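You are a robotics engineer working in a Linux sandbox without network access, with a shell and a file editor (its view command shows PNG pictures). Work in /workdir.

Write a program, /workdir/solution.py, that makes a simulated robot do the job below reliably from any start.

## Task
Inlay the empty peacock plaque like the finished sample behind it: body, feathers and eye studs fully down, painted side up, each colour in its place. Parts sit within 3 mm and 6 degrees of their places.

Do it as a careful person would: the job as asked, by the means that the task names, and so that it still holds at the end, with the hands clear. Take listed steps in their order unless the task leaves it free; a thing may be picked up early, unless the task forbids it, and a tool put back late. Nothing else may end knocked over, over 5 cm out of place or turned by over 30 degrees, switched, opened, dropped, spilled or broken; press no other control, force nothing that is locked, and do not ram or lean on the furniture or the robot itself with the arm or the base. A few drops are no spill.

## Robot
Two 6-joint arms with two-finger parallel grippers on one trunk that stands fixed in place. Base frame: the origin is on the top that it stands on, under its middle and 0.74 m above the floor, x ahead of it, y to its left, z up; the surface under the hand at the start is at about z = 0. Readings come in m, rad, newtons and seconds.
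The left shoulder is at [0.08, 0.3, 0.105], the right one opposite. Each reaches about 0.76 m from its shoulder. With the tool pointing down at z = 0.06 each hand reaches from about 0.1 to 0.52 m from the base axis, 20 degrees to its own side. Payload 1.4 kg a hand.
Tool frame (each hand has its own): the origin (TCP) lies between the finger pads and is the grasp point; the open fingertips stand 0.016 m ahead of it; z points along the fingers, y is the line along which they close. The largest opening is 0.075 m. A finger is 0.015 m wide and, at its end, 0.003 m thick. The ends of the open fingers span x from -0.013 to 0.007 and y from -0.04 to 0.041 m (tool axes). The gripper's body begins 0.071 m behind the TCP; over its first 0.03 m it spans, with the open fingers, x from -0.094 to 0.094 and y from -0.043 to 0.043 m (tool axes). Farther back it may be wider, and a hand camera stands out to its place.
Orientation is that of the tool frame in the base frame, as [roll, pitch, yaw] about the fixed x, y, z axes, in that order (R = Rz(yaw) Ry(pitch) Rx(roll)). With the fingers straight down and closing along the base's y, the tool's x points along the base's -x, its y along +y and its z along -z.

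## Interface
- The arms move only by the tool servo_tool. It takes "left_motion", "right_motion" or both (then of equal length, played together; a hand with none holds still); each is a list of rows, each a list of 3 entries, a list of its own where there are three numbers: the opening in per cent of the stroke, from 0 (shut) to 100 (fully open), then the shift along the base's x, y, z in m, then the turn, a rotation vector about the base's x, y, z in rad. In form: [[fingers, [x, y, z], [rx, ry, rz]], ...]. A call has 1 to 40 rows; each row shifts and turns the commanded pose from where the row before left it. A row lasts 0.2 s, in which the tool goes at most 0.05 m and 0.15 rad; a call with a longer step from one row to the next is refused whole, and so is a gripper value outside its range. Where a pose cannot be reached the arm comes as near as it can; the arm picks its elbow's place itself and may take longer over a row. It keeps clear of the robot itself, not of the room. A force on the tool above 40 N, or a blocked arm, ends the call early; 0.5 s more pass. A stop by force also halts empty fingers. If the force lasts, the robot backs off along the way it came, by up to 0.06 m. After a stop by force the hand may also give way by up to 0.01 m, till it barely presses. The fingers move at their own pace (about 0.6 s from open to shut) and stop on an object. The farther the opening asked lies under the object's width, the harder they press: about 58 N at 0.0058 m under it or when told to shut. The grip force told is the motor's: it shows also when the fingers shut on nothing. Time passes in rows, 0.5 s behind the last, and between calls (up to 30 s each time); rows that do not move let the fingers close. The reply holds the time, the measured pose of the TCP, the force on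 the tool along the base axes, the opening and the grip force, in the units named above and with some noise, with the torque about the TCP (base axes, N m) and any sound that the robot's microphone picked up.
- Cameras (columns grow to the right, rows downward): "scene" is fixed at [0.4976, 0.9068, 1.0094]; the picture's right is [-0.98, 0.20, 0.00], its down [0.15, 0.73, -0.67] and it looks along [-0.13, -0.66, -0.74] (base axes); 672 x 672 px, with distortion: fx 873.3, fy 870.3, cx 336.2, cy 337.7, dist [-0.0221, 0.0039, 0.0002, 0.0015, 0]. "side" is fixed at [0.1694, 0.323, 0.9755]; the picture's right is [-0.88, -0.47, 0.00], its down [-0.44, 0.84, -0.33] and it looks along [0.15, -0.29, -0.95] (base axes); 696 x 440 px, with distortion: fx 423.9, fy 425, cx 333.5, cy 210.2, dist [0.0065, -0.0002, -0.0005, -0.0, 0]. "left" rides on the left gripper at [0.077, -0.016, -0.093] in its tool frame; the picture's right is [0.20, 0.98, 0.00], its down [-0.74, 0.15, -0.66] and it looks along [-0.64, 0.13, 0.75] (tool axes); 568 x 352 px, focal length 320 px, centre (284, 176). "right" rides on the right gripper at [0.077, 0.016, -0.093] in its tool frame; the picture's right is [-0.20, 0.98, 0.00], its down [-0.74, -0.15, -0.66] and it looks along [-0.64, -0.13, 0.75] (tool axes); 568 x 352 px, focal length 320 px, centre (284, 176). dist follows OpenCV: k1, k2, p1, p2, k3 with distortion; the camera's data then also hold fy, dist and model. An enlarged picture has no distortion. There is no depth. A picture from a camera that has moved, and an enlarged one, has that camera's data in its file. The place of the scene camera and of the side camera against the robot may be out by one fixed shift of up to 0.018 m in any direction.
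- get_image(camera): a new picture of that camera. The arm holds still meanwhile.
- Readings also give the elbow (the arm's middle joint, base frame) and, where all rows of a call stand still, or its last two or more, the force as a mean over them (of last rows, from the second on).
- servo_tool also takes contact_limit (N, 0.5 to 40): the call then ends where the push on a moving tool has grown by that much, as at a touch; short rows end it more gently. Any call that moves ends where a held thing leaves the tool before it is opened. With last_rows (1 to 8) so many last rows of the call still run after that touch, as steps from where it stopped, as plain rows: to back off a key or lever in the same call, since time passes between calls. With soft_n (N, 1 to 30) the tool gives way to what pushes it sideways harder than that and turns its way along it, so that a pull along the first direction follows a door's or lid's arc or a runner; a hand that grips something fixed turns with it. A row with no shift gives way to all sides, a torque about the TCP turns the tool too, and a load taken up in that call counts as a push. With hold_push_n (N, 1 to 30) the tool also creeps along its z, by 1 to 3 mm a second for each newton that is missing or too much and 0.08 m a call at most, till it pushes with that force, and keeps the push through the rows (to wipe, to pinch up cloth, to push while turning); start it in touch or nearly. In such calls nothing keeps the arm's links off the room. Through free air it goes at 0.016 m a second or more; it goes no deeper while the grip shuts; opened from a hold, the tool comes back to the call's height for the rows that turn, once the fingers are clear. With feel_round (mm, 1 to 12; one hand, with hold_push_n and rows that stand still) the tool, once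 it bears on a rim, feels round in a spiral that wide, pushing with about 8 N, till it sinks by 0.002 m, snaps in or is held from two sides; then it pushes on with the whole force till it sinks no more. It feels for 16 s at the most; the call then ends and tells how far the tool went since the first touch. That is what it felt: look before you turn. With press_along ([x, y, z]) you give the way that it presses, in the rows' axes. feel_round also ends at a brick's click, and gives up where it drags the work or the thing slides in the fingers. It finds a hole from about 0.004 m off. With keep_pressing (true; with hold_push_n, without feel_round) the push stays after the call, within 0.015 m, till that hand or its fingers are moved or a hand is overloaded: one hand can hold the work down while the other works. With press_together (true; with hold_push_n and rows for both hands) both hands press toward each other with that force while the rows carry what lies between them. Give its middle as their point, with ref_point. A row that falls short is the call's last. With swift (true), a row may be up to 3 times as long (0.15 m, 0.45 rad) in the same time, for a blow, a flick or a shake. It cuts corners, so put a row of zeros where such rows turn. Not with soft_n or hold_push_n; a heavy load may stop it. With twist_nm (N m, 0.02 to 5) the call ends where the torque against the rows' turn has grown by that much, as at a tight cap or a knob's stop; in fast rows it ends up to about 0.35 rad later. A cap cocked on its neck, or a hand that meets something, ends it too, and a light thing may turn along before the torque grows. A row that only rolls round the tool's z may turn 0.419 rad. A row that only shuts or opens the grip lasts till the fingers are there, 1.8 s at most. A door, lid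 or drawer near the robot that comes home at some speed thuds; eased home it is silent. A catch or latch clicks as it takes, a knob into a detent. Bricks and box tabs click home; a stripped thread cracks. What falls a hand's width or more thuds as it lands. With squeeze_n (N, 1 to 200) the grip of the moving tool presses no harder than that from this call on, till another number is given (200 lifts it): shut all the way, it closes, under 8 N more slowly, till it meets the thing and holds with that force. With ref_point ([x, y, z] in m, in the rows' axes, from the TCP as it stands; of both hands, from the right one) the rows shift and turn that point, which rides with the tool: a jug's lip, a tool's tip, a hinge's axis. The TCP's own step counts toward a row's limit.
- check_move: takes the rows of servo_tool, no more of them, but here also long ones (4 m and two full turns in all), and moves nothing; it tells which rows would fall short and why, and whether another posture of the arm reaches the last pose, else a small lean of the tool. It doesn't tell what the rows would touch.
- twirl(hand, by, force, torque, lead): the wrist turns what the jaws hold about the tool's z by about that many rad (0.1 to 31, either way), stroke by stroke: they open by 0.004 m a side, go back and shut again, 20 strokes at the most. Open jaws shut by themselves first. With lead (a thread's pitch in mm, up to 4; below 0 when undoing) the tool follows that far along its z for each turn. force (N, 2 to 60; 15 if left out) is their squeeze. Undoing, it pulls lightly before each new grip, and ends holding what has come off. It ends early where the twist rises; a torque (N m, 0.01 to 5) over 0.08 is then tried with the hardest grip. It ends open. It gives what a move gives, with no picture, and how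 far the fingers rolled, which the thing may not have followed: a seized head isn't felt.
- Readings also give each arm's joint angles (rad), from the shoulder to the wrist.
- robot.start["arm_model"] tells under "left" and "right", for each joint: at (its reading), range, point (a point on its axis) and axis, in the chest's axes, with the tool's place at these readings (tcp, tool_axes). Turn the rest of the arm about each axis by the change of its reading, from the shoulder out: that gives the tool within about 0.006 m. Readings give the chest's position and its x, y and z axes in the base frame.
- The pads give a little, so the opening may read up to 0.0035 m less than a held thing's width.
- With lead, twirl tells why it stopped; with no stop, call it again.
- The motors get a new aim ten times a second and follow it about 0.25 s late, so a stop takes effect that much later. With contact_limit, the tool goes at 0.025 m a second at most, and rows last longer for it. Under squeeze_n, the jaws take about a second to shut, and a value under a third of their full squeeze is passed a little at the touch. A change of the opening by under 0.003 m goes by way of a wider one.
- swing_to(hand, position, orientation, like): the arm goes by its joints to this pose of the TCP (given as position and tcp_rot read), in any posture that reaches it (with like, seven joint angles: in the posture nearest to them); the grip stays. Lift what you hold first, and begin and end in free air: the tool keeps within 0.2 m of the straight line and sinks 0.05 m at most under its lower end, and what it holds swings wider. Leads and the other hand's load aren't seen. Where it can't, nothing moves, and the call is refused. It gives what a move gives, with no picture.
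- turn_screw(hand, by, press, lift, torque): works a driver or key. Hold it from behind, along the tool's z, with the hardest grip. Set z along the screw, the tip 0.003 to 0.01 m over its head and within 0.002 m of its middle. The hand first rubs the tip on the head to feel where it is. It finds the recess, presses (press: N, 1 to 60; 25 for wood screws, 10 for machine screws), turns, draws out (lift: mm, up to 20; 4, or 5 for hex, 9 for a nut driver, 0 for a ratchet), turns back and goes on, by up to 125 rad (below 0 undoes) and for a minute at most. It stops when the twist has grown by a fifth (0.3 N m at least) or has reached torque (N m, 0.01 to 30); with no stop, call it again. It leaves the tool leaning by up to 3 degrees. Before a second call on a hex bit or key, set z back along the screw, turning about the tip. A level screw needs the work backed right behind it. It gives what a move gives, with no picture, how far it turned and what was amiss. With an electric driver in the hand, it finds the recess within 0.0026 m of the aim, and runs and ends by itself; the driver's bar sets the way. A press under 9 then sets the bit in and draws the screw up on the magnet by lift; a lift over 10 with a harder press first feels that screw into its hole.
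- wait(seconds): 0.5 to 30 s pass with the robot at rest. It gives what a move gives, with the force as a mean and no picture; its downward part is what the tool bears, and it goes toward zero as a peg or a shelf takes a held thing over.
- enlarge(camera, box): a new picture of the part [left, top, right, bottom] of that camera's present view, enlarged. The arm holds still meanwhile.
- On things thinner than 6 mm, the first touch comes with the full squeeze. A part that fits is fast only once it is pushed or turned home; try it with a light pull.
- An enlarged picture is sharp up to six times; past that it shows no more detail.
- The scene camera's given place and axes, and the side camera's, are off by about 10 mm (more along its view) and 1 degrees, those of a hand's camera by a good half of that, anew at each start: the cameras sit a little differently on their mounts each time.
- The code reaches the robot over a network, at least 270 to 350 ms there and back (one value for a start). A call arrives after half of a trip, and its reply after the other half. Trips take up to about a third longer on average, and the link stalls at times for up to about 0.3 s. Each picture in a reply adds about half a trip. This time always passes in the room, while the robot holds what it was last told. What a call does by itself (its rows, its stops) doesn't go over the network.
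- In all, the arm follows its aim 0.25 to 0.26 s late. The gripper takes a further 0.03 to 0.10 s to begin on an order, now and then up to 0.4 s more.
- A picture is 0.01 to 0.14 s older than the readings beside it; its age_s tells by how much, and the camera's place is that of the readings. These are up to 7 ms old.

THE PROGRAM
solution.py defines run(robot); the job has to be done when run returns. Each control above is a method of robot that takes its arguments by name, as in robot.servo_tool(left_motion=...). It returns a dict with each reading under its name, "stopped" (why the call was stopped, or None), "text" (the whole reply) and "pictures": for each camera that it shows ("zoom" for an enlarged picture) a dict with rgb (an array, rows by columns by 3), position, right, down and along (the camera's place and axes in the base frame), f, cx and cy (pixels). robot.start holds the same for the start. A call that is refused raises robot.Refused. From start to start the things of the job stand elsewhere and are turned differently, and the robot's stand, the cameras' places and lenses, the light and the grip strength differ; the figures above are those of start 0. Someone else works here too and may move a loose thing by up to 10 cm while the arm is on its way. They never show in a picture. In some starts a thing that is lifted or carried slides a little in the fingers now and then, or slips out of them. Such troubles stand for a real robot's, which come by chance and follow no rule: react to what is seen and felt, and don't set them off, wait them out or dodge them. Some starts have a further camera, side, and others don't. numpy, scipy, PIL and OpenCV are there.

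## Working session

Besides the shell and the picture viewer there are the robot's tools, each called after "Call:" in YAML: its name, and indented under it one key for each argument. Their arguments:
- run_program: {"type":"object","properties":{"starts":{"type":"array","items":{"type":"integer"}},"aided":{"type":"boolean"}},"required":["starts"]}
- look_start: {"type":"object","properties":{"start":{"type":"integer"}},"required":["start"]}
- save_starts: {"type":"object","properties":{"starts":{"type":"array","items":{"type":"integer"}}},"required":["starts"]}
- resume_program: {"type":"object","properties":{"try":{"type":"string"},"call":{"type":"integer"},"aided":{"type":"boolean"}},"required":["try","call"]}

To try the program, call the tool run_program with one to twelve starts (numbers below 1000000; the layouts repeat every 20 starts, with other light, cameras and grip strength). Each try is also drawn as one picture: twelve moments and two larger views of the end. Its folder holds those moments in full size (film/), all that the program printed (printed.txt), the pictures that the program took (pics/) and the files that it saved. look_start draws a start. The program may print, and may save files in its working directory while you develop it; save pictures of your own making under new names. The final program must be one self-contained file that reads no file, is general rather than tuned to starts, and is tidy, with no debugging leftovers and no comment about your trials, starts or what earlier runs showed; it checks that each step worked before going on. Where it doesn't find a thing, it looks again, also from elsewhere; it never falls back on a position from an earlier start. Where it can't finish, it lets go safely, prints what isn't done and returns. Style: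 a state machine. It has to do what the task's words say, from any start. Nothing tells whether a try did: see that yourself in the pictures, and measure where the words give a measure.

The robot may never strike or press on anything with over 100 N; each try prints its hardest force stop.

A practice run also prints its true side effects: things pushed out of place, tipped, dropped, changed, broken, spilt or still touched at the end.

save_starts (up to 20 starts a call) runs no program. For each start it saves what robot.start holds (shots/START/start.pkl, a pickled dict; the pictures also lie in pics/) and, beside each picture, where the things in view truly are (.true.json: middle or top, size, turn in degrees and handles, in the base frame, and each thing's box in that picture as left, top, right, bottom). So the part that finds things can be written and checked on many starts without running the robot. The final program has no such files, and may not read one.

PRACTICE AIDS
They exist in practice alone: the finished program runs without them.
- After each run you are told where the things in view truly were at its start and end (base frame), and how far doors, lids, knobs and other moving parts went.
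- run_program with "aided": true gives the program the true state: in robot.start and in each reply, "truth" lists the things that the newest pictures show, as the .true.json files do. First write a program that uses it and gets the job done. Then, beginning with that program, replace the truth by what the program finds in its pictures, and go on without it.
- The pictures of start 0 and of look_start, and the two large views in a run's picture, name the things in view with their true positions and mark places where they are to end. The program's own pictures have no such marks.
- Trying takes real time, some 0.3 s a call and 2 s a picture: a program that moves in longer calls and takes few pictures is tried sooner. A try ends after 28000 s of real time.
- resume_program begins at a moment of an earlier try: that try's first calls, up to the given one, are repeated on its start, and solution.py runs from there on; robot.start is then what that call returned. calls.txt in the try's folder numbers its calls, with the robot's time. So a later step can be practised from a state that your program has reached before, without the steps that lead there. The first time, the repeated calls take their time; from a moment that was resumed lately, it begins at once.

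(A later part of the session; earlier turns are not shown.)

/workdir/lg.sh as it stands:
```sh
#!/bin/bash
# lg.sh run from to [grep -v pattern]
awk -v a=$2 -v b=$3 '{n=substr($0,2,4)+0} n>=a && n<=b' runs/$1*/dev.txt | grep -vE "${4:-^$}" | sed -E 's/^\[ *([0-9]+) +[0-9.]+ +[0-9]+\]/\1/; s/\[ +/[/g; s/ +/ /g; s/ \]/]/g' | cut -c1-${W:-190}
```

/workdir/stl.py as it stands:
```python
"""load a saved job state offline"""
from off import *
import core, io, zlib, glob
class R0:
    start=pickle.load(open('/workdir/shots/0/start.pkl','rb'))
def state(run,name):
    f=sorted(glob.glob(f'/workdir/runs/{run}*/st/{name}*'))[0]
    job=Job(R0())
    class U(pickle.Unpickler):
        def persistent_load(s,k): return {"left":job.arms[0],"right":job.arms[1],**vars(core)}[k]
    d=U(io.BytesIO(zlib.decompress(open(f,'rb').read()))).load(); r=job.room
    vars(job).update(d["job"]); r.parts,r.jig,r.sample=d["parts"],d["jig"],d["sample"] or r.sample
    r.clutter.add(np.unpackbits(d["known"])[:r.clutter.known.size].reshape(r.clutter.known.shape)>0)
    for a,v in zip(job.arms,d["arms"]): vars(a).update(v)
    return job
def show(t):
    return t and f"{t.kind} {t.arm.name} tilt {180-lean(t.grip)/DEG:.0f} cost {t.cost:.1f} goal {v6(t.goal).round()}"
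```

```bash
cd /workdir && cp final_034.py solution.py; grep -E "STATE READ_SAMPLE|fit fit_fingers|STATE APPROACH" runs/036_start357/dev.txt | cut -c1-260 | head -30; W=220 ./lg.sh 036 160 200
```

```text
[  31   78.7   55]     fit fit_fingers dark [303.1 -55.  174.  -79.1 140.8 -43. ] moved [-3.8  0.9  1.  -0.2  0.2 -1. ] s0.69 n308
[  31   78.7   55]     fit fit_fingers dark [282.7 154.1 179.7  60.3 136.4  43.8] moved [-0.6 -0.   0.5  0.1 -0.1  0.2] s0.78 n298
[  31   78.7   56] STATE READ_SAMPLE plaque [317.9  78.6  28.    0.    0.   -0.1] [ 0.5 -0.  -0.3  0.7  0.2  2. ] [-6.   8.8 -5.5 -0.3  0.2  0.9] [ 0.4  0.3 -0.2  0.8 -2.3  0.3] [ 0.2  1.6 -5.8  0.   0.1 -0.2]
[  59  152.9  115] STATE APPROACH the body blue at [ 453.8 -148.7   -0.8   -0.1    0.1  -45.4] seat right tilt 8 cost 0.4 goal [289.9  78.6  20.    0.    0.   -0.1]
[  72  181.1  136] STATE APPROACH the body blue at [ 536.5 -146.6   -0.9   -0.1    0.   -40.9] seat right tilt 16 cost 2.2 goal [289.9  78.6  20.    0.    0.   -0.1]
[ 100  255.9  193] STATE APPROACH feather 6 purple at [ 346.6 -183.9   -2.4   -0.1    0.3 -107.6] seat right tilt 0 cost 0.1 goal [337.4 -32.9  20.    0.    0.  -80.1]
[ 126  310.0  240] STATE APPROACH feather 5 teal at [442.5 375.8  -1.1  -0.2   0.1  85.8] seat left tilt 8 cost 0.4 goal [393.5  -5.6  20.    0.    0.  -48.1]
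[ 161  404.4  321] STATE APPROACH feather 1 green at [163.2 -84.5   0.2   0.5  -0.1 -92.8] seat left tilt 0 cost 0.1 goal [337.6 190.1  20.    0.    0.   79.9]
[ 251  645.0  591] STATE APPROACH feather 1 green at [402.5 350.    0.    0.    0.    0. ] seat left tilt 0 cost 0.1 goal [337.6 190.1  20.    0.    0.   79.9]
[ 356  914.3  849] STATE APPROACH feather 1 green at [402.5 350.    0.    0.    0.    0. ] seat left tilt 0 cost 0.1 goal [337.6 190.1  20.    0.    0.   79.9]
[ 449 1156.6 1115] STATE APPROACH feather 1 green at [402.5 350.    0.    0.    0.    0. ] seat left tilt 0 cost 0.1 goal [337.6 190.1  20.    0.    0.   79.9]
[ 484 1242.2 1219] STATE APPROACH feather 2 purple at [285.7 339.7   0.3   0.1  -0.2 108.3] seat left tilt 0 cost 0.5 goal [393.7 162.6  20.    0.    0.   47.9]
[ 509 1307.4 1288] STATE APPROACH feather 3 teal at [173.4 329.2   0.2  -0.1  -0.  121.9] stage left tilt 20 cost 4.7 goal [375.  337.5   0.   -0.   -0.  -90. ]
[ 530 1354.8 1324] STATE APPROACH feather 3 teal at [375.  337.5   0.   -0.   -0.  -90. ] seat left tilt 0 cost 0.1 goal [426.7 109.7  20.    0.    0.   15.9]
[ 560 1434.8 1425] STATE APPROACH feather 4 green at [592.2 288.   -0.9   0.1   0.1 -96.6] drag left tilt 21 cost 18.5 goal [532.2 288.   -0.9   0.1   0.1 -96.6]
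[ 576 1471.7 1457] STATE APPROACH feather 4 green at [ 545.1  281.6   -1.6   -0.1    0.1 -103. ] stage left tilt 8 cost 6.6 goal [375.  337.5   0.   -0.   -0.  -90. ]
[ 595 1515.2 1501] STATE APPROACH feather 4 green at [375.  337.5   0.   -0.   -0.  -90. ] seat left tilt 8 cost 0.4 goal [426.6  47.3  20.    0.    0.  -16.1]
[ 644 1635.5 1647] STATE APPROACH stud 1 orange at [ 329.  -361.9   -1.1   -0.2   -0.    -0. ] stage right tilt 0 cost 4.6 goal [135. -55.   0.   0.   0.  90.]
[ 664 1683.4 1688] STATE APPROACH stud 1 orange at [135. -55.   0.   0.   0.  90.] seat left tilt 0 cost 1.6 goal [338.  190.3  20.    0.    0.  140.1]
[ 734 1875.9 2060] STATE APPROACH stud 1 orange at [195. 125.   0.   0.   0. 120.] seat left tilt 0 cost 1.7 goal [338.  190.3  20.    0.    0.  140.1]
[ 761 1930.8 2141] STATE APPROACH stud 2 yellow at [ 546.6 -279.1   -0.9   -0.    -0.1    0. ] stage right tilt 10 cost 4.8 goal [135. -55.   0.   0.   0. 180.]
[ 782 1983.5 2199] STATE APPROACH stud 2 yellow at [135. -55.   0.   0.   0. 180.] seat left tilt 0 cost 1.6 goal [ 394.4  163.7   20.    -0.    -0.  -132.2]
160 servo l 6 g64 [0.2 -0.2 55.] [-0. -0. 0.] -> [386.6 -3.9 102.] F [-3.9 3.1 -2.3] gap 48.0 
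160 STATE CHECK 
161 look l x1.0 q [-43. 42. -38. -14. -1. -7.]
161 fit sight_seat cream [318.7 80.1 28.7 -0.3 -0. -0.7] moved [0.8 1.5 0.7 -0.3 -0. -0.6] s0.91 n260
161 seated feather [-0. 0.1 -0.7 0.6 1. -0.8] True s0.89 n133
161 STATE CHOOSE missing {} known 13
161 STATE APPROACH feather 1 green at [163.2 -84.5 0.2 0.5 -0.1 -92.8] seat left tilt 0 cost 0.1 goal [337.6 190.1 20. 0. 0. 79.9]
162 servo l 7 g75 [-225.6 -81.5 -22.] [9.3 3. -44.2] -> [163.4 -90.5 76.6] F [1.4 -3.6 0.8] gap 55.9 
163 look l x1.0 q [-77. 41. -29. -11. -0. -18.]
163 det green [165.1 -84.7 3.3 0. -0.3 -92.9] q163 
163 det yellow [230.8 -255.7 0.7 0.2 0.2 -0.] q112 
163 fit sight_loose green [165. -84.3 3.8 0. -0.2 -92.8] moved [-0.3 -0.1 0.6 -0.1 0.1 0.1] s0.89 n163
163 STATE GRIP 
164 servo l 9 g75 [-0.1 5.9 -28.] [-0.8 -0.2 -0.1] -> [163. -81.6 49.9] F [0.1 -0.5 -0.3] gap 55.9 
165 servo l 8 g75 [0.2 -2.4 -1.1] [0. 0.3 0.1] -> [162.2 -84.9 50.4] F [0.9 -6.5 0.7] gap 55.9 
166 servo l 5 g75 [1.1 0.4 -21.8] [0.2 0.1 0.1] -> [162.4 -84.6 32.7] F [-0.6 -0.9 0.6] gap 55.9 
167 servo l 7 g75 [0. 0. 0.] [-0. -0. -0.] -> [162.9 -83.1 28.1] F [-0.1 -0.7 0.3] gap 55.9 
168 look l x1.0 q [-77. 39. -15. -24. 0. -18.]
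168 fit sight_loose green [164.6 -85. 4.1 -0.5 0.2 -92.8] moved [0.7 -0.4 0.3 -0.6 -0.1 -0.1] s0.72 n168
169 servo l 8 g75 [0.2 -2.1 0.7] [-0.4 0.6 -0.2] -> [163.7 -84.6 27.] F [-0.3 -2.2 0.6] gap 55.9 
170 servo l 3 g0 [0. 0. 0.] [0. 0. 0.] -> [163.5 -83.8 27.] F [0.4 2.2 -0.4] gap 40.4 {'squeeze_n': 30.0} 
171 servo l 4 g0 [0. -0.1 20.] [-0. 0. 0.] -> [162.9 -83. 44.9] F [-0.7 0.5 -1.9] gap 40.4 
171 STATE CARRY 
172 servo l 3 g0 [0. -0.2 32.2] [-0. 0. 0.] -> [164.2 -83.3 77.5] F [0.4 0.1 -0.8] gap 40.4 
173 servo l 32 g0 [171.8 266.7 0.1] [0.1 0.6 172.7] -> [334.5 180.6 80.] F [2.9 -2.7 0.8] gap 40.4 
174 servo l 9 g0 [1.4 2.8 -19.4] [-0.7 -0.1 0.6] -> [335. 184.5 60.7] F [-0.3 0.8 -0.8] gap 40.4 
174 STATE ALIGN 
175 look l x1.0 q [-15. 6. 23. -30. -0. 93.]
175 fit rated green [336.4 188.9 38.9 -0.7 -0.4 81.1] moved [1.1 0.5 4. -0.9 0.2 0.7] s0.84 n158
175 fit rated green [337.1 186.5 40.1 9.9 -11.5 78.7] moved [-10.8 -0.7 6.3 -0.4 14.6 -1.3] s0.44 n63
175 fit rated green [336.4 189. 38.8 -0.5 -0.5 81.1] moved [-4.1 0.5 3.3 -0.8 14.3 0.7] s0.86 n163
175 fit rated green [336.4 188.8 38.9 -0.8 -0.3 81.1] moved [1.1 0.5 4. -0.9 0.2 0.7] s0.83 n156
175 fit rated green [336.4 188.7 39. -1. -0.3 81.2] moved [5.9 0.4 6. -1.1 -14. 0.6] s0.81 n153
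175 fit rated green [336.6 188.4 39.3 -1.8 -0.6 81.4] moved [9.9 0.2 9.1 -1.9 -28. 0.6] s0.78 n146
175 fit rated green [337.1 186.5 40. 9.9 -11.4 78.8] moved [-7.9 -0.6 11.5 -0.3 14.7 -1.3] s0.44 n63
175 fit rated green [336.4 189. 38.7 -0.5 -0.5 81.] moved [-2.6 0.5 9.1 -0.7 14.2 0.6] s0.86 n164
175 fit rated green [336.4 188.9 38.9 -0.8 -0.4 81.1] moved [1.1 0.5 10. -0.9 0.2 0.7] s0.83 n158
175 fit rated green [336.4 188.8 38.9 -0.8 -0.3 81.1] moved [4.5 0.5 11.7 -1. -14.1 0.6] s0.83 n156
175 fit rated green [336.3 184.2 40.2 -8.8 8.1 83.] moved [2.9 -0.2 13.2 -2.1 -17.8 2.4] s0.53 n94
175 fit sight_seat cream [315.4 78.6 27.5 -0. 0.6 -0.7] moved [-2.4 -0. -0.5 -0. 0.6 -0.6] s0.99 n140
176 servo l 9 g0 [0.2 -2.6 -7.9] [0.3 1.2 -1.7] -> [336.6 182.5 53.3] F [-0.7 -0.2 0.7] gap 40.4 rel [0.9 -1.2 14.5 -0.2 -0.1 -0.] tips 4.8 
177 servo l 8 g0 [-1.1 -0.5 -0.4] [-0. 0.2 0.] -> [334.6 180.9 53.3] F [-0.1 -0.4 0.1] gap 40.4 rel [-1.1 0.6 14.5 0.2 0. 0.2] tips 4.8 
178 servo l 8 g0 [0.3 0.6 -0.3] [-0. -0.1 -0.1] -> [335. 181.2 51.8] F [0.4 0.1 0.5] gap 40.4 rel [-0.7 0.1 13. -0.1 -0.1 -0.] tips 4.8 
179 servo l 8 g0 [0.1 0.4 0.6] [-0. 0.1 0.] -> [334.3 181.6 52.6] F [-0.9 -0.4 -0.6] gap 40.4 rel [-0.5 0.9 13.8 -0. -0. -0.2] tips 4.8 
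180 look l x1.0 q [-15. 8. 23. -30. -0. 92.]
180 fit rated green [336.2 185.2 31.7 -2.2 -0.4 79.7] moved [-0.8 -0.9 0.8 -2.3 1. 0.5] s0.91 n166
180 fit sight_seat cream [315.8 79. 27.6 -0.1 0.7 -0.6] moved [-2.1 0.4 -0.4 -0.1 0.7 -0.5] s0.99 n135
181 servo l 10 g0 [1. 1.3 -0.7] [1.4 2.1 -0.2] -> [336.8 183. 52.6] F [0.2 0.6 0.5] gap 40.4 rel [0.3 -1.3 14.8 -0. 0.1 0.1] tips 2.9 
182 servo l 8 g0 [-1.2 -0.1 -0.6] [0.1 -0. -0.1] -> [334.6 183.4 51.2] F [-3. 1.1 -1.6] gap 40.0 rel [0.3 1. 13.4 0.2 -0.1 -0.2] tips 2.9 
183 servo l 8 g0 [0.4 -0.3 0.4] [-0.1 -0.1 0.1] -> [335.6 182.3 52.7] F [-1. 0.4 -0.6] gap 40.0 rel [-0.6 -0.3 14.8 -0.1 -0. 0.2] tips 2.9 
184 look l x1.0 q [-16. 11. 20. -28. 1. 92.]
184 fit rated green [336.1 190.9 31.5 2.4 2.4 76.1] moved [4.3 1.1 -0.4 2.7 0.2 -3.6] s0.89 n183
184 fit rated green [337.2 192.7 45.5 21.4 -25.3 72.7] moved [1.9 0.7 9.2 -0.6 -2.4 -3.2] s0.29 n64
184 fit rated green [336.1 190.9 31.4 2.4 2.3 76.1] moved [-0.9 1.3 -2.1 2.4 14.4 -3.2] s0.89 n182
184 fit rated green [336.1 190.9 31.4 2.4 2.4 76.1] moved [4.4 1.1 -0.5 2.7 0.1 -3.6] s0.89 n182
184 fit rated green [336.1 190.9 31.4 2.3 2.4 76.1] moved [9.1 0.9 2.3 2.8 -14.1 -4.] s0.88 n184
184 fit rated green [336. 190.9 31.4 2.3 2.5 76.1] moved [13. 0.6 6.2 3. -28.4 -4.4] s0.89 n184
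184 fit rated green [336.1 191. 31.4 2.4 2.2 76.] moved [-3.7 1.1 3. 2.2 28.7 -2.7] s0.87 n179
184 fit rated green [336.1 191. 31.4 2.4 2.3 76.1] moved [0.4 1. 3.8 2.4 14.4 -3.2] s0.89 n182
184 fit rated green [336. 190.9 31.4 2.4 2.4 76.1] moved [4.2 0.8 5.5 2.7 0.1 -3.6] s0.89 n182
184 fit rated green [336.1 190.9 31.4 2.4 2.4 76.1] moved [7.5 0.6 8.1 2.8 -14.1 -4.] s0.88 n183
184 fit rated green [336. 190.9 31.4 2.3 2.5 76.1] moved [10. 0.4 11.4 3. -28.4 -4.3] s0.88 n183
184 fit sight_seat cream [314.7 78.9 27.7 -0. 0.7 -0.7] moved [-3.2 0.3 -0.3 -0. 0.7 -0.6] s0.99 n146
185 servo l 11 g0 [-1.2 -4. -0.1] [-0.2 -2.4 3.3] -> [334.6 179.6 51.6] F [-0.9 0.4 -0.3] gap 40.0 rel [1.2 0.2 13. -0. 0.1 -0.] tips 4.4 
186 servo l 8 g0 [-0.2 -1. 0.8] [0.1 0. 0.] -> [333.4 178.7 51.8] F [-0.6 0.1 -0.3] gap 40.0 rel [0.2 1.3 13.2 0.2 -0.1 0.1] tips 4.4 
187 servo l 8 g0 [0.6 -0.2 0.5] [-0.1 -0.1 -0.1] -> [334.1 178.1 53.8] F [-0.9 -0.3 -0.7] gap 40.0 rel [-0.2 0.4 15.2 0. -0.2 -0.1] tips 4.4 
187 STATE INSERT 
188 servo l 5 g0 [0.2 0.2 -7.2] [-0.2 0. 0.1] -> [336.1 178.1 48.9] F [2. -2.2 2.4] gap 40.0 rel [0. -1.8 10.3 -0.5 0.2 0.1] tips 4.4 
189 servo l 8 g0 [-1.8 0.2 -8.3] [0.3 0.4 -0.1] -> [335.9 177.4 47.9] F [0. 0.9 6.8] gap 40.0 rel [-0.7 -2. 9.3 -1. 0.2 -0.1] tips 4.4 
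190 servo l 36 g0 [-1.3 1.6 4.6] [0.3 0.5 0.1] -> [336.7 177.3 48.2] F [0.9 -1.4 3.6] gap 40.0 rel [-0.9 -2.6 9.5 -0.7 0.8 0.3] tips 4.4 
191 servo l 35 g0 [0. -0. 0.3] [0. -0. -0.] -> [335.5 178.2 48.] F [-0.5 0.5 2.6] gap 40.0 rel [0.1 -1.2 9.4 -0.7 -0. 0.2] tips 4.4 
192 servo l 3 g0 [4.1 -1.9 4.8] [-0.7 -1.6 0.2] -> [336. 178.7 48.4] F [4.3 -1.8 2.5] gap 40.0 rel [0.6 -1.7 9.8 -0.9 0.2 0.4] tips 4.4 
193 servo l 8 g0 [-1.6 -0.4 4.2] [0.4 0.8 -0.4] -> [334. 178.4 52.6] F [-1.1 0.6 0.2] gap 40.0 rel [0. 0.5 14. -0.2 -0.1 -0.] tips 4.4 
193 STATE ALIGN 
194 look l x1.0 q [-17. 8. 23. -30. 1. 96.]
194 fit rated green [335.4 186.8 31.6 -0.6 0.6 79.6] moved [-0.3 -0.2 0.2 -0.6 0.8 0.2] s0.87 n180
194 fit rated green [336.3 188. 46.5 19. -17.6 78.4] moved [-2.6 -0.9 11. 1.5 5. 0.1] s0.35 n55
194 fit rated green [335.4 186.8 31.6 -0.6 0.6 79.6] moved [-5.5 -0.4 -1.3 -1.1 15.1 0.3] s0.87 n180
194 fit rated green [335.4 186.8 31.7 -0.6 0.6 79.6] moved [-0.3 -0.2 0.2 -0.6 0.8 0.2] s0.87 n180
194 fit rated green [335.4 186.7 31.7 -0.7 0.7 79.6] moved [4.3 -0.1 2.9 0. -13.4 0.1] s0.87 n180
194 fit rated green [335.4 186.8 31.7 -0.8 0.7 79.6] moved [8.2 0.1 6.7 0.6 -27.7 -0.1] s0.88 n180
194 fit rated green [335.3 186.9 31.5 -0.4 0.4 79.5] moved [-8.2 -0.6 3.7 -1.7 29.2 0.4] s0.85 n175
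194 fit rated green [335.4 186.8 31.6 -0.6 0.5 79.6] moved [-4.2 -0.4 4.5 -1.2 15.1 0.4] s0.87 n180
194 fit rated green [335.4 186.8 31.6 -0.6 0.6 79.6] moved [-0.4 -0.3 6.1 -0.6 0.8 0.2] s0.87 n180
194 fit rated green [335.4 186.8 31.6 -0.7 0.7 79.6] moved [2.8 -0.2 8.7 0. -13.4 0.] s0.87 n180
194 fit rated green [335.4 186.8 31.7 -0.7 0.7 79.6] moved [5.3 -0.1 11.9 0.7 -27.7 -0.1] s0.88 n180
194 fit sight_seat cream [314.3 78.5 27.8 -0.1 0.7 -0.1] moved [-3.6 -0.1 -0.2 -0.1 0.7 -0.1] s0.99 n134
195 servo l 8 g0 [-1.2 -0.2 -0.3] [0.8 0.5 0.4] -> [332.8 178. 51.1] F [-1.4 0.8 -1.4] gap 40.0 rel [-0.2 0.2 12.9 0.3 -0. -0.1] tips 3.8 
196 look l x1.0 q [-17. 8. 23. -29. 2. 97.]
196 fit rated green [334.3 185.8 30.9 -0.7 0.5 80.2] moved [-0.6 -0.5 0.7 -1.2 0.7 0.3] s0.88 n176
196 fit rated green [334.9 187.5 45.4 19.8 -18. 78.9] moved [-2.4 -0.7 11. 1.4 4.1 0.6] s0.30 n50
196 fit rated green [334.3 185.9 30.8 -0.6 0.4 80.2] moved [-5.6 -0.7 -0.9 -1.7 14.8 0.6] s0.88 n177
196 fit rated green [334.3 185.8 30.9 -0.7 0.4 80.2] moved [-0.6 -0.5 0.6 -1.2 0.6 0.3] s0.87 n175
196 fit rated green [334.3 185.7 30.9 -0.8 0.5 80.2] moved [3.9 -0.4 3.3 -0.7 -13.6 -0.1] s0.86 n172
196 fit rated green [334.3 185.7 30.9 -0.9 0.5 80.2] moved [7.6 -0.3 6.9 -0.1 -27.9 -0.4] s0.86 n173
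196 fit rated green [334.3 185.9 30.8 -0.5 0.2 80.2] moved [-8.1 -0.9 4.3 -2.3 29. 1.] s0.87 n178
196 fit rated green [334.3 185.8 30.8 -0.6 0.4 80.2] moved [-4.3 -0.7 5. -1.7 14.8 0.6] s0.88 n178
196 fit rated green [334.3 185.8 30.9 -0.7 0.4 80.2] moved [-0.8 -0.6 6.6 -1.2 0.6 0.3] s0.88 n177
196 fit rated green [334.3 185.8 30.9 -0.8 0.4 80.2] moved [2.2 -0.5 9. -0.7 -13.7 -0.1] s0.87 n174
196 fit rated green [334.3 185.7 30.9 -0.8 0.5 80.2] moved [4.6 -0.5 12.1 -0.1 -27.9 -0.4] s0.86 n173
196 fit sight_seat cream [313.9 78. 27.8 -0.1 0.7 -0.2] moved [-3.9 -0.6 -0.2 -0.1 0.7 -0.1] s0.99 n132
197 servo l 8 g0 [-0.3 0. 0.4] [0.8 0.8 -0.3] -> [333.1 177.7 52.1] F [-0.3 0. -0.3] gap 40.0 rel [-0.3 -0.4 14.6 0.1 0.1 0.1] tips 2.6 
198 servo l 8 g0 [-0.5 0.3 -0.5] [0. -0.1 -0.1] -> [332. 178.2 50.8] F [-0.2 0. -0.5] gap 40.0 rel [0. 0.5 13.3 -0.3 0.1 -0.3] tips 2.6 
199 look l x1.0 q [-18. 9. 22. -29. 2. 97.]
199 fit rated green [333.2 186.1 30.1 0.4 0.3 79.7] moved [0.1 0.1 -0.1 0. -0.1 -0.] s0.72 n147
199 fit rated green [335.2 187.1 43.7 14.4 -19.3 77.9] moved [-2.5 -1.7 9.5 -2.5 6.2 0.9] s0.21 n40
199 fit rated green [333.2 186.3 30. 0.6 0.2 79.6] moved [-4.8 -0. -1.8 -0.4 14. 0.4] s0.72 n147
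199 fit rated green [333.2 186.1 30.1 0.3 0.2 79.6] moved [0.1 0. -0.1 -0.1 -0.2 -0.] s0.72 n146
199 fit rated green [333.2 186. 30.2 0.2 0.3 79.7] moved [4.5 0.1 2.7 0.4 -14.3 -0.5] s0.70 n141
199 fit rated green [333.7 185.1 30.9 -1.6 0. 80.2] moved [7.1 -0.6 6.6 -0.6 -27.8 -0.9] s0.78 n156
199 fit rated green [332.9 186.7 29.6 1.4 0.3 79.4] moved [-7.4 -0. 2.9 -0.4 27.9 0.5] s0.74 n150
199 fit rated green [333.1 186.4 29.8 0.8 0.2 79.5] moved [-3.5 -0.1 3.9 -0.2 13.8 0.3] s0.73 n149
199 fit rated green [333.2 186.2 30. 0.4 0.3 79.6] moved [-0.1 -0.1 5.8 0.1 -0.2 -0.] s0.72 n146
199 fit rated green [333.3 186. 30.2 0.1 0.3 79.7] moved [2.8 -0.2 8.4 0.4 -14.3 -0.5] s0.72 n145
199 fit rated green [333.3 185.9 30.2 -0.1 0.2 79.8] moved [5. -0.3 11.5 0.7 -28.5 -1.] s0.70 n141
199 fit sight_seat cream [314.1 78.3 27.6 -0.1 0.7 -0.] moved [-3.7 -0.3 -0.4 -0.1 0.7 0.] s1.00 n137
200 servo l 8 g0 [0.5 0.1 0.6] [-0.1 0.2 0.4] -> [331.4 178.2 52.] F [-1.7 0.4 -0.3] gap 40.0 rel [-0.3 1.2 14.7 0. -0.2 0.1] tips 2.7 
```

```bash
cd /workdir && cat mv.py; cat ds.py | head -60; cat ev.py | head -60; sed -n '/^def find_edges/,/^class Fit/p' solution.py | head -170
```

```text
"""mv.py RUN name cols n1 n2 ... : montage of overlays"""
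import sys,glob,cv2,numpy as np
d=glob.glob(f'/workdir/runs/{sys.argv[1]}*')[0]; c=int(sys.argv[3])
ims=[cv2.imread(f'{d}/ov/{int(n):04d}.jpg') for n in sys.argv[4:]]
ims=[cv2.resize(i,(852,528)) for i in ims]
while len(ims)%c: ims.append(0*ims[0])
m=np.vstack([np.hstack(ims[i:i+c]) for i in range(0,len(ims),c)])
if c>2: m=cv2.resize(m,None,fx=2/c,fy=2/c,interpolation=cv2.INTER_AREA)
cv2.imwrite(f'/workdir/viz/{sys.argv[2]}.png',m)
"""dataset of insertions: ALIGN view, prior in_hand, and the in_hand implied by the seated part"""
from off import *
import core, io, zlib, glob, re, os
class Dummy: pass
def raw(f):
    arms={"left":FakeArm(1),"right":FakeArm(-1)}
    class U(pickle.Unpickler):
        def persistent_load(s,k): return {**arms,**vars(core)}[k]
    d=U(io.BytesIO(zlib.decompress(open(f,'rb').read()))).load()
    for a,v in zip(arms.values(),d["arms"]): vars(a).update(v)
    return d
def view_of(f):
    d=pickle.load(open(f,'rb')); a=FakeArm(d['side']); a.offsets,a.mount,a.white,a.calibrated=d['offsets'],d['mount'],d['white'],d['calibrated']
    v=View.__new__(View); v.arm=a; v.gap=d['gap']; v.rgb=cv2.imdecode(d['png'],1); v.size=np.array(v.rgb.shape[1::-1]); v.focal=d['focal']; v.middle=d['middle']
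    v.reading=d['reading']; v.scale=v.focal/FOCAL; v.robot=d['robot']; v.refresh(); return v,d
if __name__=='__main__':
    out=[]
    for r in sorted(glob.glob('runs/*/st')):
        r=r[:-3]
        if int(r[5:8])<18: continue
        last=None; rel=None; state=None
        for l in open(r+'/dev.txt'):
            m=re.match(r'\[ *(\d+) ',l)
            if not m: continue
            n=int(m[1])
            if 'STATE' in l:
                state=l.split('STATE')[1].split()[0]
                if state=='RELEASE': rel=n
                if state=='GRIP': last=rel=None; inserts=0
                if state=='INSERT': inserts=locals().get('inserts',0)+1
            if ' look ' in l and state=='ALIGN': last=n
            if ' look ' in l and state=='GRIP': gl=n
            if ' seated ' in l and state=='CHECK' and last and rel:
                m=re.search(r'seated (\w+) \[(.*?)\] (\w+)',l)
                if not m: continue
                d=raw(f'{r}/st/{rel:04d}_RELEASE.bin'); j=d['job']; a=j['arm']
                tool=a.tool(a.joints(a.told)+a.offsets)
                err=np.array(m[2].split(),float)
                out.append(dict(run=r,n=last,grip=locals().get('gl'),shape=m[1],paint=j['part'].paint,down=m[3]=='True',err=err,tool=tool,target=j['target'],in_hand=j['in_hand'],inserts=inserts))
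                last=None
    pickle.dump(out,open('ds.pkl','wb')); print(len(out))
    for p in SHAPE_OF:
        R=np.array([v6(inv(o['target'])@o['tool']@o['in_hand']) for o in out if o['paint']==p and o['down']])
        print(p,len(R),'fail',sum(o['paint']==p and not o['down'] for o in out),'mean',R.mean(0),'sd',R.std(0))
"""ev.py name favour-expression : implied in-hand and check errors over the logged insertions"""
import os; os.environ['OMP_NUM_THREADS']=os.environ['OPENBLAS_NUM_THREADS']='1'
import sys,inspect
from ds import *
from stl import R0
cv2.setNumThreads(1)
name=sys.argv[1]
if len(sys.argv)>2:
    s=inspect.getsource(core.find_edges)
    s=s.replace("(1 if reach > 4 else 0.3 + inner)","(1 if reach > 4 else "+sys.argv[2]+")").replace("    offsets = offsets[band:-band]\n","    offsets = offsets[band:-band]; outer=(total[:, 2 * band:] - total[:, band:-band]) / band; O=outline[:,None]\n")
    exec(s,vars(core))
job=Job(R0())
def restore(f):
    class U(pickle.Unpickler):
        def persistent_load(s,k): return {"left":job.arms[0],"right":job.arms[1],**vars(core)}[k]
    d=U(io.BytesIO(zlib.decompress(open(f,'rb').read()))).load(); r=job.room
    vars(job).update(d["job"]); r.parts,r.jig,r.sample=d["parts"],d["jig"],d["sample"] or r.sample
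    for a,v in zip(job.arms,d["arms"]): vars(a).update(v)
out=[]
for i,o in enumerate(pickle.load(open('ds.pkl','rb'))):
    if o['shape']=='stud' and i%3: continue
    r=o['run']; st=sorted(os.listdir(r+'/st'))
    al=[s for s in st if s.endswith('_ALIGN.bin') and int(s[:4])<=o['n']][-1]
    ck=[s for s in st if s.endswith('_CHECK.bin') and int(s[:4])>=o['n']][0]
    res=dict(o,rel=None,chk=None)
    try:
        restore(r+'/st/'+al); v,d=view_of(f"{r}/ov/{o['n']:04d}.pkl"); job.in_hand=d['in_hand']
        held=job.sight_held(v); T=job.sight_seat(v,job.seat,[(job.part.shape,held)])
        if job.part.shape is STUD: T=T@turn('z',heading(inv(T)@held))
        res['rel']=v6(inv(T)@o['tool']@job.in_hand); res['agree']=agreement(v,job.part.shape,job.part.paint,held)
        restore(r+'/st/'+ck); v,d=view_of(f"{r}/ov/{int(ck[:4])+1:04d}.pkl"); part,seat=job.part,job.seat
        T=job.sight_seat(v,seat,[(part.shape,part.pose)])
        if part.shape is STUD: T=T@turn('z',heading(inv(T)@part.pose))
        f=fit_in_seat(v,part,T,seat.depth,job.screens([part]))
        if f: res['chk']=v6(inv(T)@f[0].pose); res['isdown']=f[1]; res['sup']=f[0].support
    except Setback as e: print(r,o['n'],e)
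    out.append(res)
pickle.dump(out,open(f'ev_{name}.pkl','wb'))
def find_edges(view, shape, paint, pose, others, reach):
    """Search across the shape's visible edges, reach pixels either way, for their places in the view.

    A wide search goes by the paint's border. A narrow one goes by the sharpest change of colour, but
    for the outline favours that border, since the rim of a bright top can outdo the foot of its wall.
    Returns the model points, the pixels found, the normals and which searches succeeded.
    """
    points, tangents, outward, outline = shape.edges(apply(inv(pose), view.eye))
    world = apply(pose, points)
    keep = view.sees(world) & (outline | (reach <= 4))
    keep[keep] = ~hidden(view, world[keep], others, 1.2 * MM)
    points, world, outline = points[keep], world[keep], outline[keep]
    if not len(points):
        return points, np.zeros((0, 2)), np.zeros((0, 2)), np.zeros(0, bool)
    pixels = view.project(world)
    along = unit(view.project(apply(pose, points + 0.1 * MM * tangents[keep])) - pixels)
    normals = np.c_[along[:, 1], -along[:, 0]]
    normals *= np.where(((view.project(apply(pose, points + 0.1 * MM * outward[keep])) - pixels)
                         * normals).sum(1) < 0, -1, 1)[:, None]
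    step, band = (reach / 12, 4) if reach > 4 else (0.5, 5)
    offsets = np.arange(-round(reach / step) - band, round(reach / step) + band + 1) * step
    lines = pixels[:, None] + offsets[:, None] * normals[:, None]
    total = np.cumsum(sample(view.paint(paint), lines), 1)
    inner = (total[:, band:-band] - total[:, :-2 * band]) / band
    outer = (total[:, 2 * band:] - total[:, band:-band]) / band
    if reach > 4:
        strength, least, favour = inner - outer, 0.35, 1
    else:
        light = sum(sample(view.light, lines + k * along[:, None]) for k in (-1.5, 0, 1.5)) / 3
        change = light[:, band + 1:-band + 1] - light[:, band - 1:-band - 1]
        change /= GAMMA * (light.mean(1, keepdims=True) + 0.002) ** (1 - 1 / GAMMA)
        strength, least, favour = norm(change, axis=-1), 0.012, (0.3 + inner) * (1.1 - outline[:, None] * outer)
    offsets = offsets[band:-band]
    best = np.clip((strength * favour * np.exp(-0.5 * (offsets / reach) ** 2)).argmax(1), 1, len(offsets) - 2)
    rows = np.arange(len(best))
    before, peak, after = (strength[rows, best + k] for k in (-1, 0, 1))
    nudge = np.clip(0.5 * (before - after) / np.minimum(before - 2 * peak + after, -1e-6), -1, 1)
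    found = pixels + (offsets[best] + step * (nudge + 0.5 * (reach > 4)))[:, None] * normals
    valid = (peak > least) & (sample(view.blocked, found, 1.0) < 0.5)
    if reach <= 4:
        within = found[:, None] - np.array([1.2, 2.7, 4 * view.scale])[:, None] * normals[:, None]
        valid &= sample(view.paint(paint), within).max(1) > 0.2
    return points, found, normals, valid


def fit_pose(views, shape, paint, pose, spread, others=(), reach=20, attached=()):
    """Fit a shape's pose to its edges in the views.

    spread is the uncertainty of the given pose along and about its own axes, others are the
    shapes and poses that may hide it, and reach is how many plain pixels it may be off.
    attached holds the shape, paint, pose and others of each further thing that moves with it.
    """
    start, prior = pose, np.diag(np.asarray(spread, float) ** -2)
    pieces = [(shape, paint, pose, others), *attached]
    widest = reach * max(view.scale for view in views)
    reaches = [r for r in widest * 0.72 ** np.arange(12) if r > 4.5] + [4, 4, 3, 2.5]
    for reach in reaches:
        edges = []
        for view, (shape, paint, origin, others) in product(views, pieces):
            place = inv(start) @ origin
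            points, *rest = find_edges(view, shape, paint, pose @ place, others, reach)
            edges.append((view, apply(place, points), *rest))
        for _ in range(3):
            information, misses = prior.copy(), []
            pull = prior @ vector_of(inv(start) @ pose)
            for view, points, found, normals, valid in edges:
                points, found, normals = points[valid], found[valid], normals[valid]
                to_camera = view.from_base @ pose
                local = apply(to_camera, points)
                depth = np.maximum(local[:, 2:], 5 * MM)
                miss = ((local[:, :2] / depth * view.focal + view.middle - found) * normals).sum(1)
                slope = np.c_[normals, -(normals * local[:, :2] / depth).sum(1)] * view.focal / depth
                slope = slope @ to_camera[:3, :3]
                jacobian = np.c_[slope, np.cross(points, slope)]
                width = 0.25 * reach
                weight = 1 / (1 + (miss / width) ** 2) / (2 * width) ** 2
                information += jacobian.T @ (jacobian * weight[:, None])
                pull += jacobian.T @ (weight * miss)
                misses.append(miss)
            pose = pose @ pose_of(-np.linalg.solve(information, pull))
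    count = int((np.abs(np.concatenate(misses)) < 1.3).sum())
    return Fit(pose, inv(information), count / max(1, sum(len(points) for _, points, *_ in edges)), count)


# -------------------------------------------------------------------------------- finding

SEATED_SPREAD = np.array([1 * MM, 1 * MM, 5 * MM, 3 * DEG, 3 * DEG, 1 * DEG])
IN_HAND_SPREAD = np.array([2.5 * MM, 0.6 * MM, 2.5 * MM, 1.5 * DEG, 4 * DEG, 3 * DEG])     # in the tool's axes
SLIDING = np.array([2, 1, 2, 1, 2, 1])     # widens that in the ways in which a part can slide between the fingers
SLIDES = [shift(0, 0, z) @ turn("y", pitch) for z, pitch in product([0, 6 * MM], np.arange(-2, 3) * 0.25)]


@dataclass(eq=False)
class Part:
    """A body, feather or stud: where it was last seen, and the seat that it fills, if any."""

    paint: str
    pose: np.ndarray
    quality: float = 0         # of the sighting
    askew: bool = False        # it may not lie flat on the table
    oriented: bool = False     # a stud's top has been told from its base
    staged: bool = False       # the robot has put it on a free place of the table
    seat: object = None
    setbacks: float = 0

    @property
    def given_up(self):
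        return self.setbacks >= 8 and self.seat is None

    @property
    def shape(self):
        return SHAPE_OF[self.paint]

    @property
    def middle(self):
        return apply(self.pose, self.shape.centre)


def plan_view(view, values, frame, half, cell):
    """A picture's values laid out on a square of the frame's xy plane, with 0 where it is unseen."""
    ticks = np.arange(-round(half / cell), round(half / cell) + 1) * cell
    x, y = np.meshgrid(ticks, ticks)
    pixels = view.project(apply(frame, np.stack([x, y, 0 * x], -1)))
    return sample(values * (1 - view.blocked), pixels)


def match_outline(plan, loops, cell, rim, headings):
    """The pose in a plan at which the filled loops best cover its positive cells, and the score."""
    half = round((max(norm(loop[:, :2], axis=1).max() for loop in loops) + rim) / cell)
    plan = cv2.copyMakeBorder(plan, half, half, half, half, cv2.BORDER_CONSTANT, value=0)
    brush = cv2.getStructuringElement(cv2.MORPH_ELLIPSE, (2 * round(rim / cell) + 1,) * 2)
    best = -np.inf, None
    for angle in headings:
        filled = np.zeros((2 * half + 1,) * 2, np.float32)
        turned = [loop[:, :2] @ turn("z", angle)[:2, :2].T / cell + half for loop in loops]
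        cv2.fillPoly(filled, [np.int32(np.round(loop * 16)) for loop in turned], 1, shift=4)
        template = 2 * filled - cv2.dilate(filled, brush)
        scores = cv2.matchTemplate(plan, template, cv2.TM_CCORR) / np.abs(template).sum()
        _, score, _, place = cv2.minMaxLoc(scores)
        if score > best[0]:
            best = score, shift(*(np.array(place) - len(scores) // 2) * cell) @ turn("z", angle)
    return best


def find_plaque(view, guess, within):
    """Fit the plaque, which may lie that far from the guess, to a picture of a roughly known camera."""
    plan = plan_view(view, 2 * view.paint("cream") - 1, guess, 0.17 + within, 3 * MM)
    _, pose = match_outline(plan, PLAQUE_LOOPS, 3 * MM, 15 * MM, np.arange(-15, 16, 3) * DEG)
    return fit_pose([view], PLAQUE, "cream", guess @ pose, [0.02] * 3 + [4 * DEG] * 3, reach=20)


def is_plaque(fit):
    return fit.good and fit.count > 180 and lean(fit.pose) < 12 * DEG and abs(fit.pose[2, 3] - PLAQUE_TOP) < 0.045


def fit_fingers(views):
    """The tool's pose in the camera's frame, from pictures taken at one opening.

    The dark fingers stand still while the background changes, so they stand out in the
    brightest value of each pixel.
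    """
    view = copy.copy(views[0])
    view.rgb = np.max([other.rgb for other in views], 0)
    view.refresh()
    view.blocked = np.zeros(view.rgb.shape[:2], np.float32)
    view.blocked[-60:] = 1
    fingers = Solid([rings[1:] for rings in finger_rings(view.gap)], 1.2 * MM)
    fit = fit_pose([view], fingers, "dark", view.tool, [4 * MM] * 3 + [1 * DEG] * 3, reach=10)
    return view.relative(fit)
```

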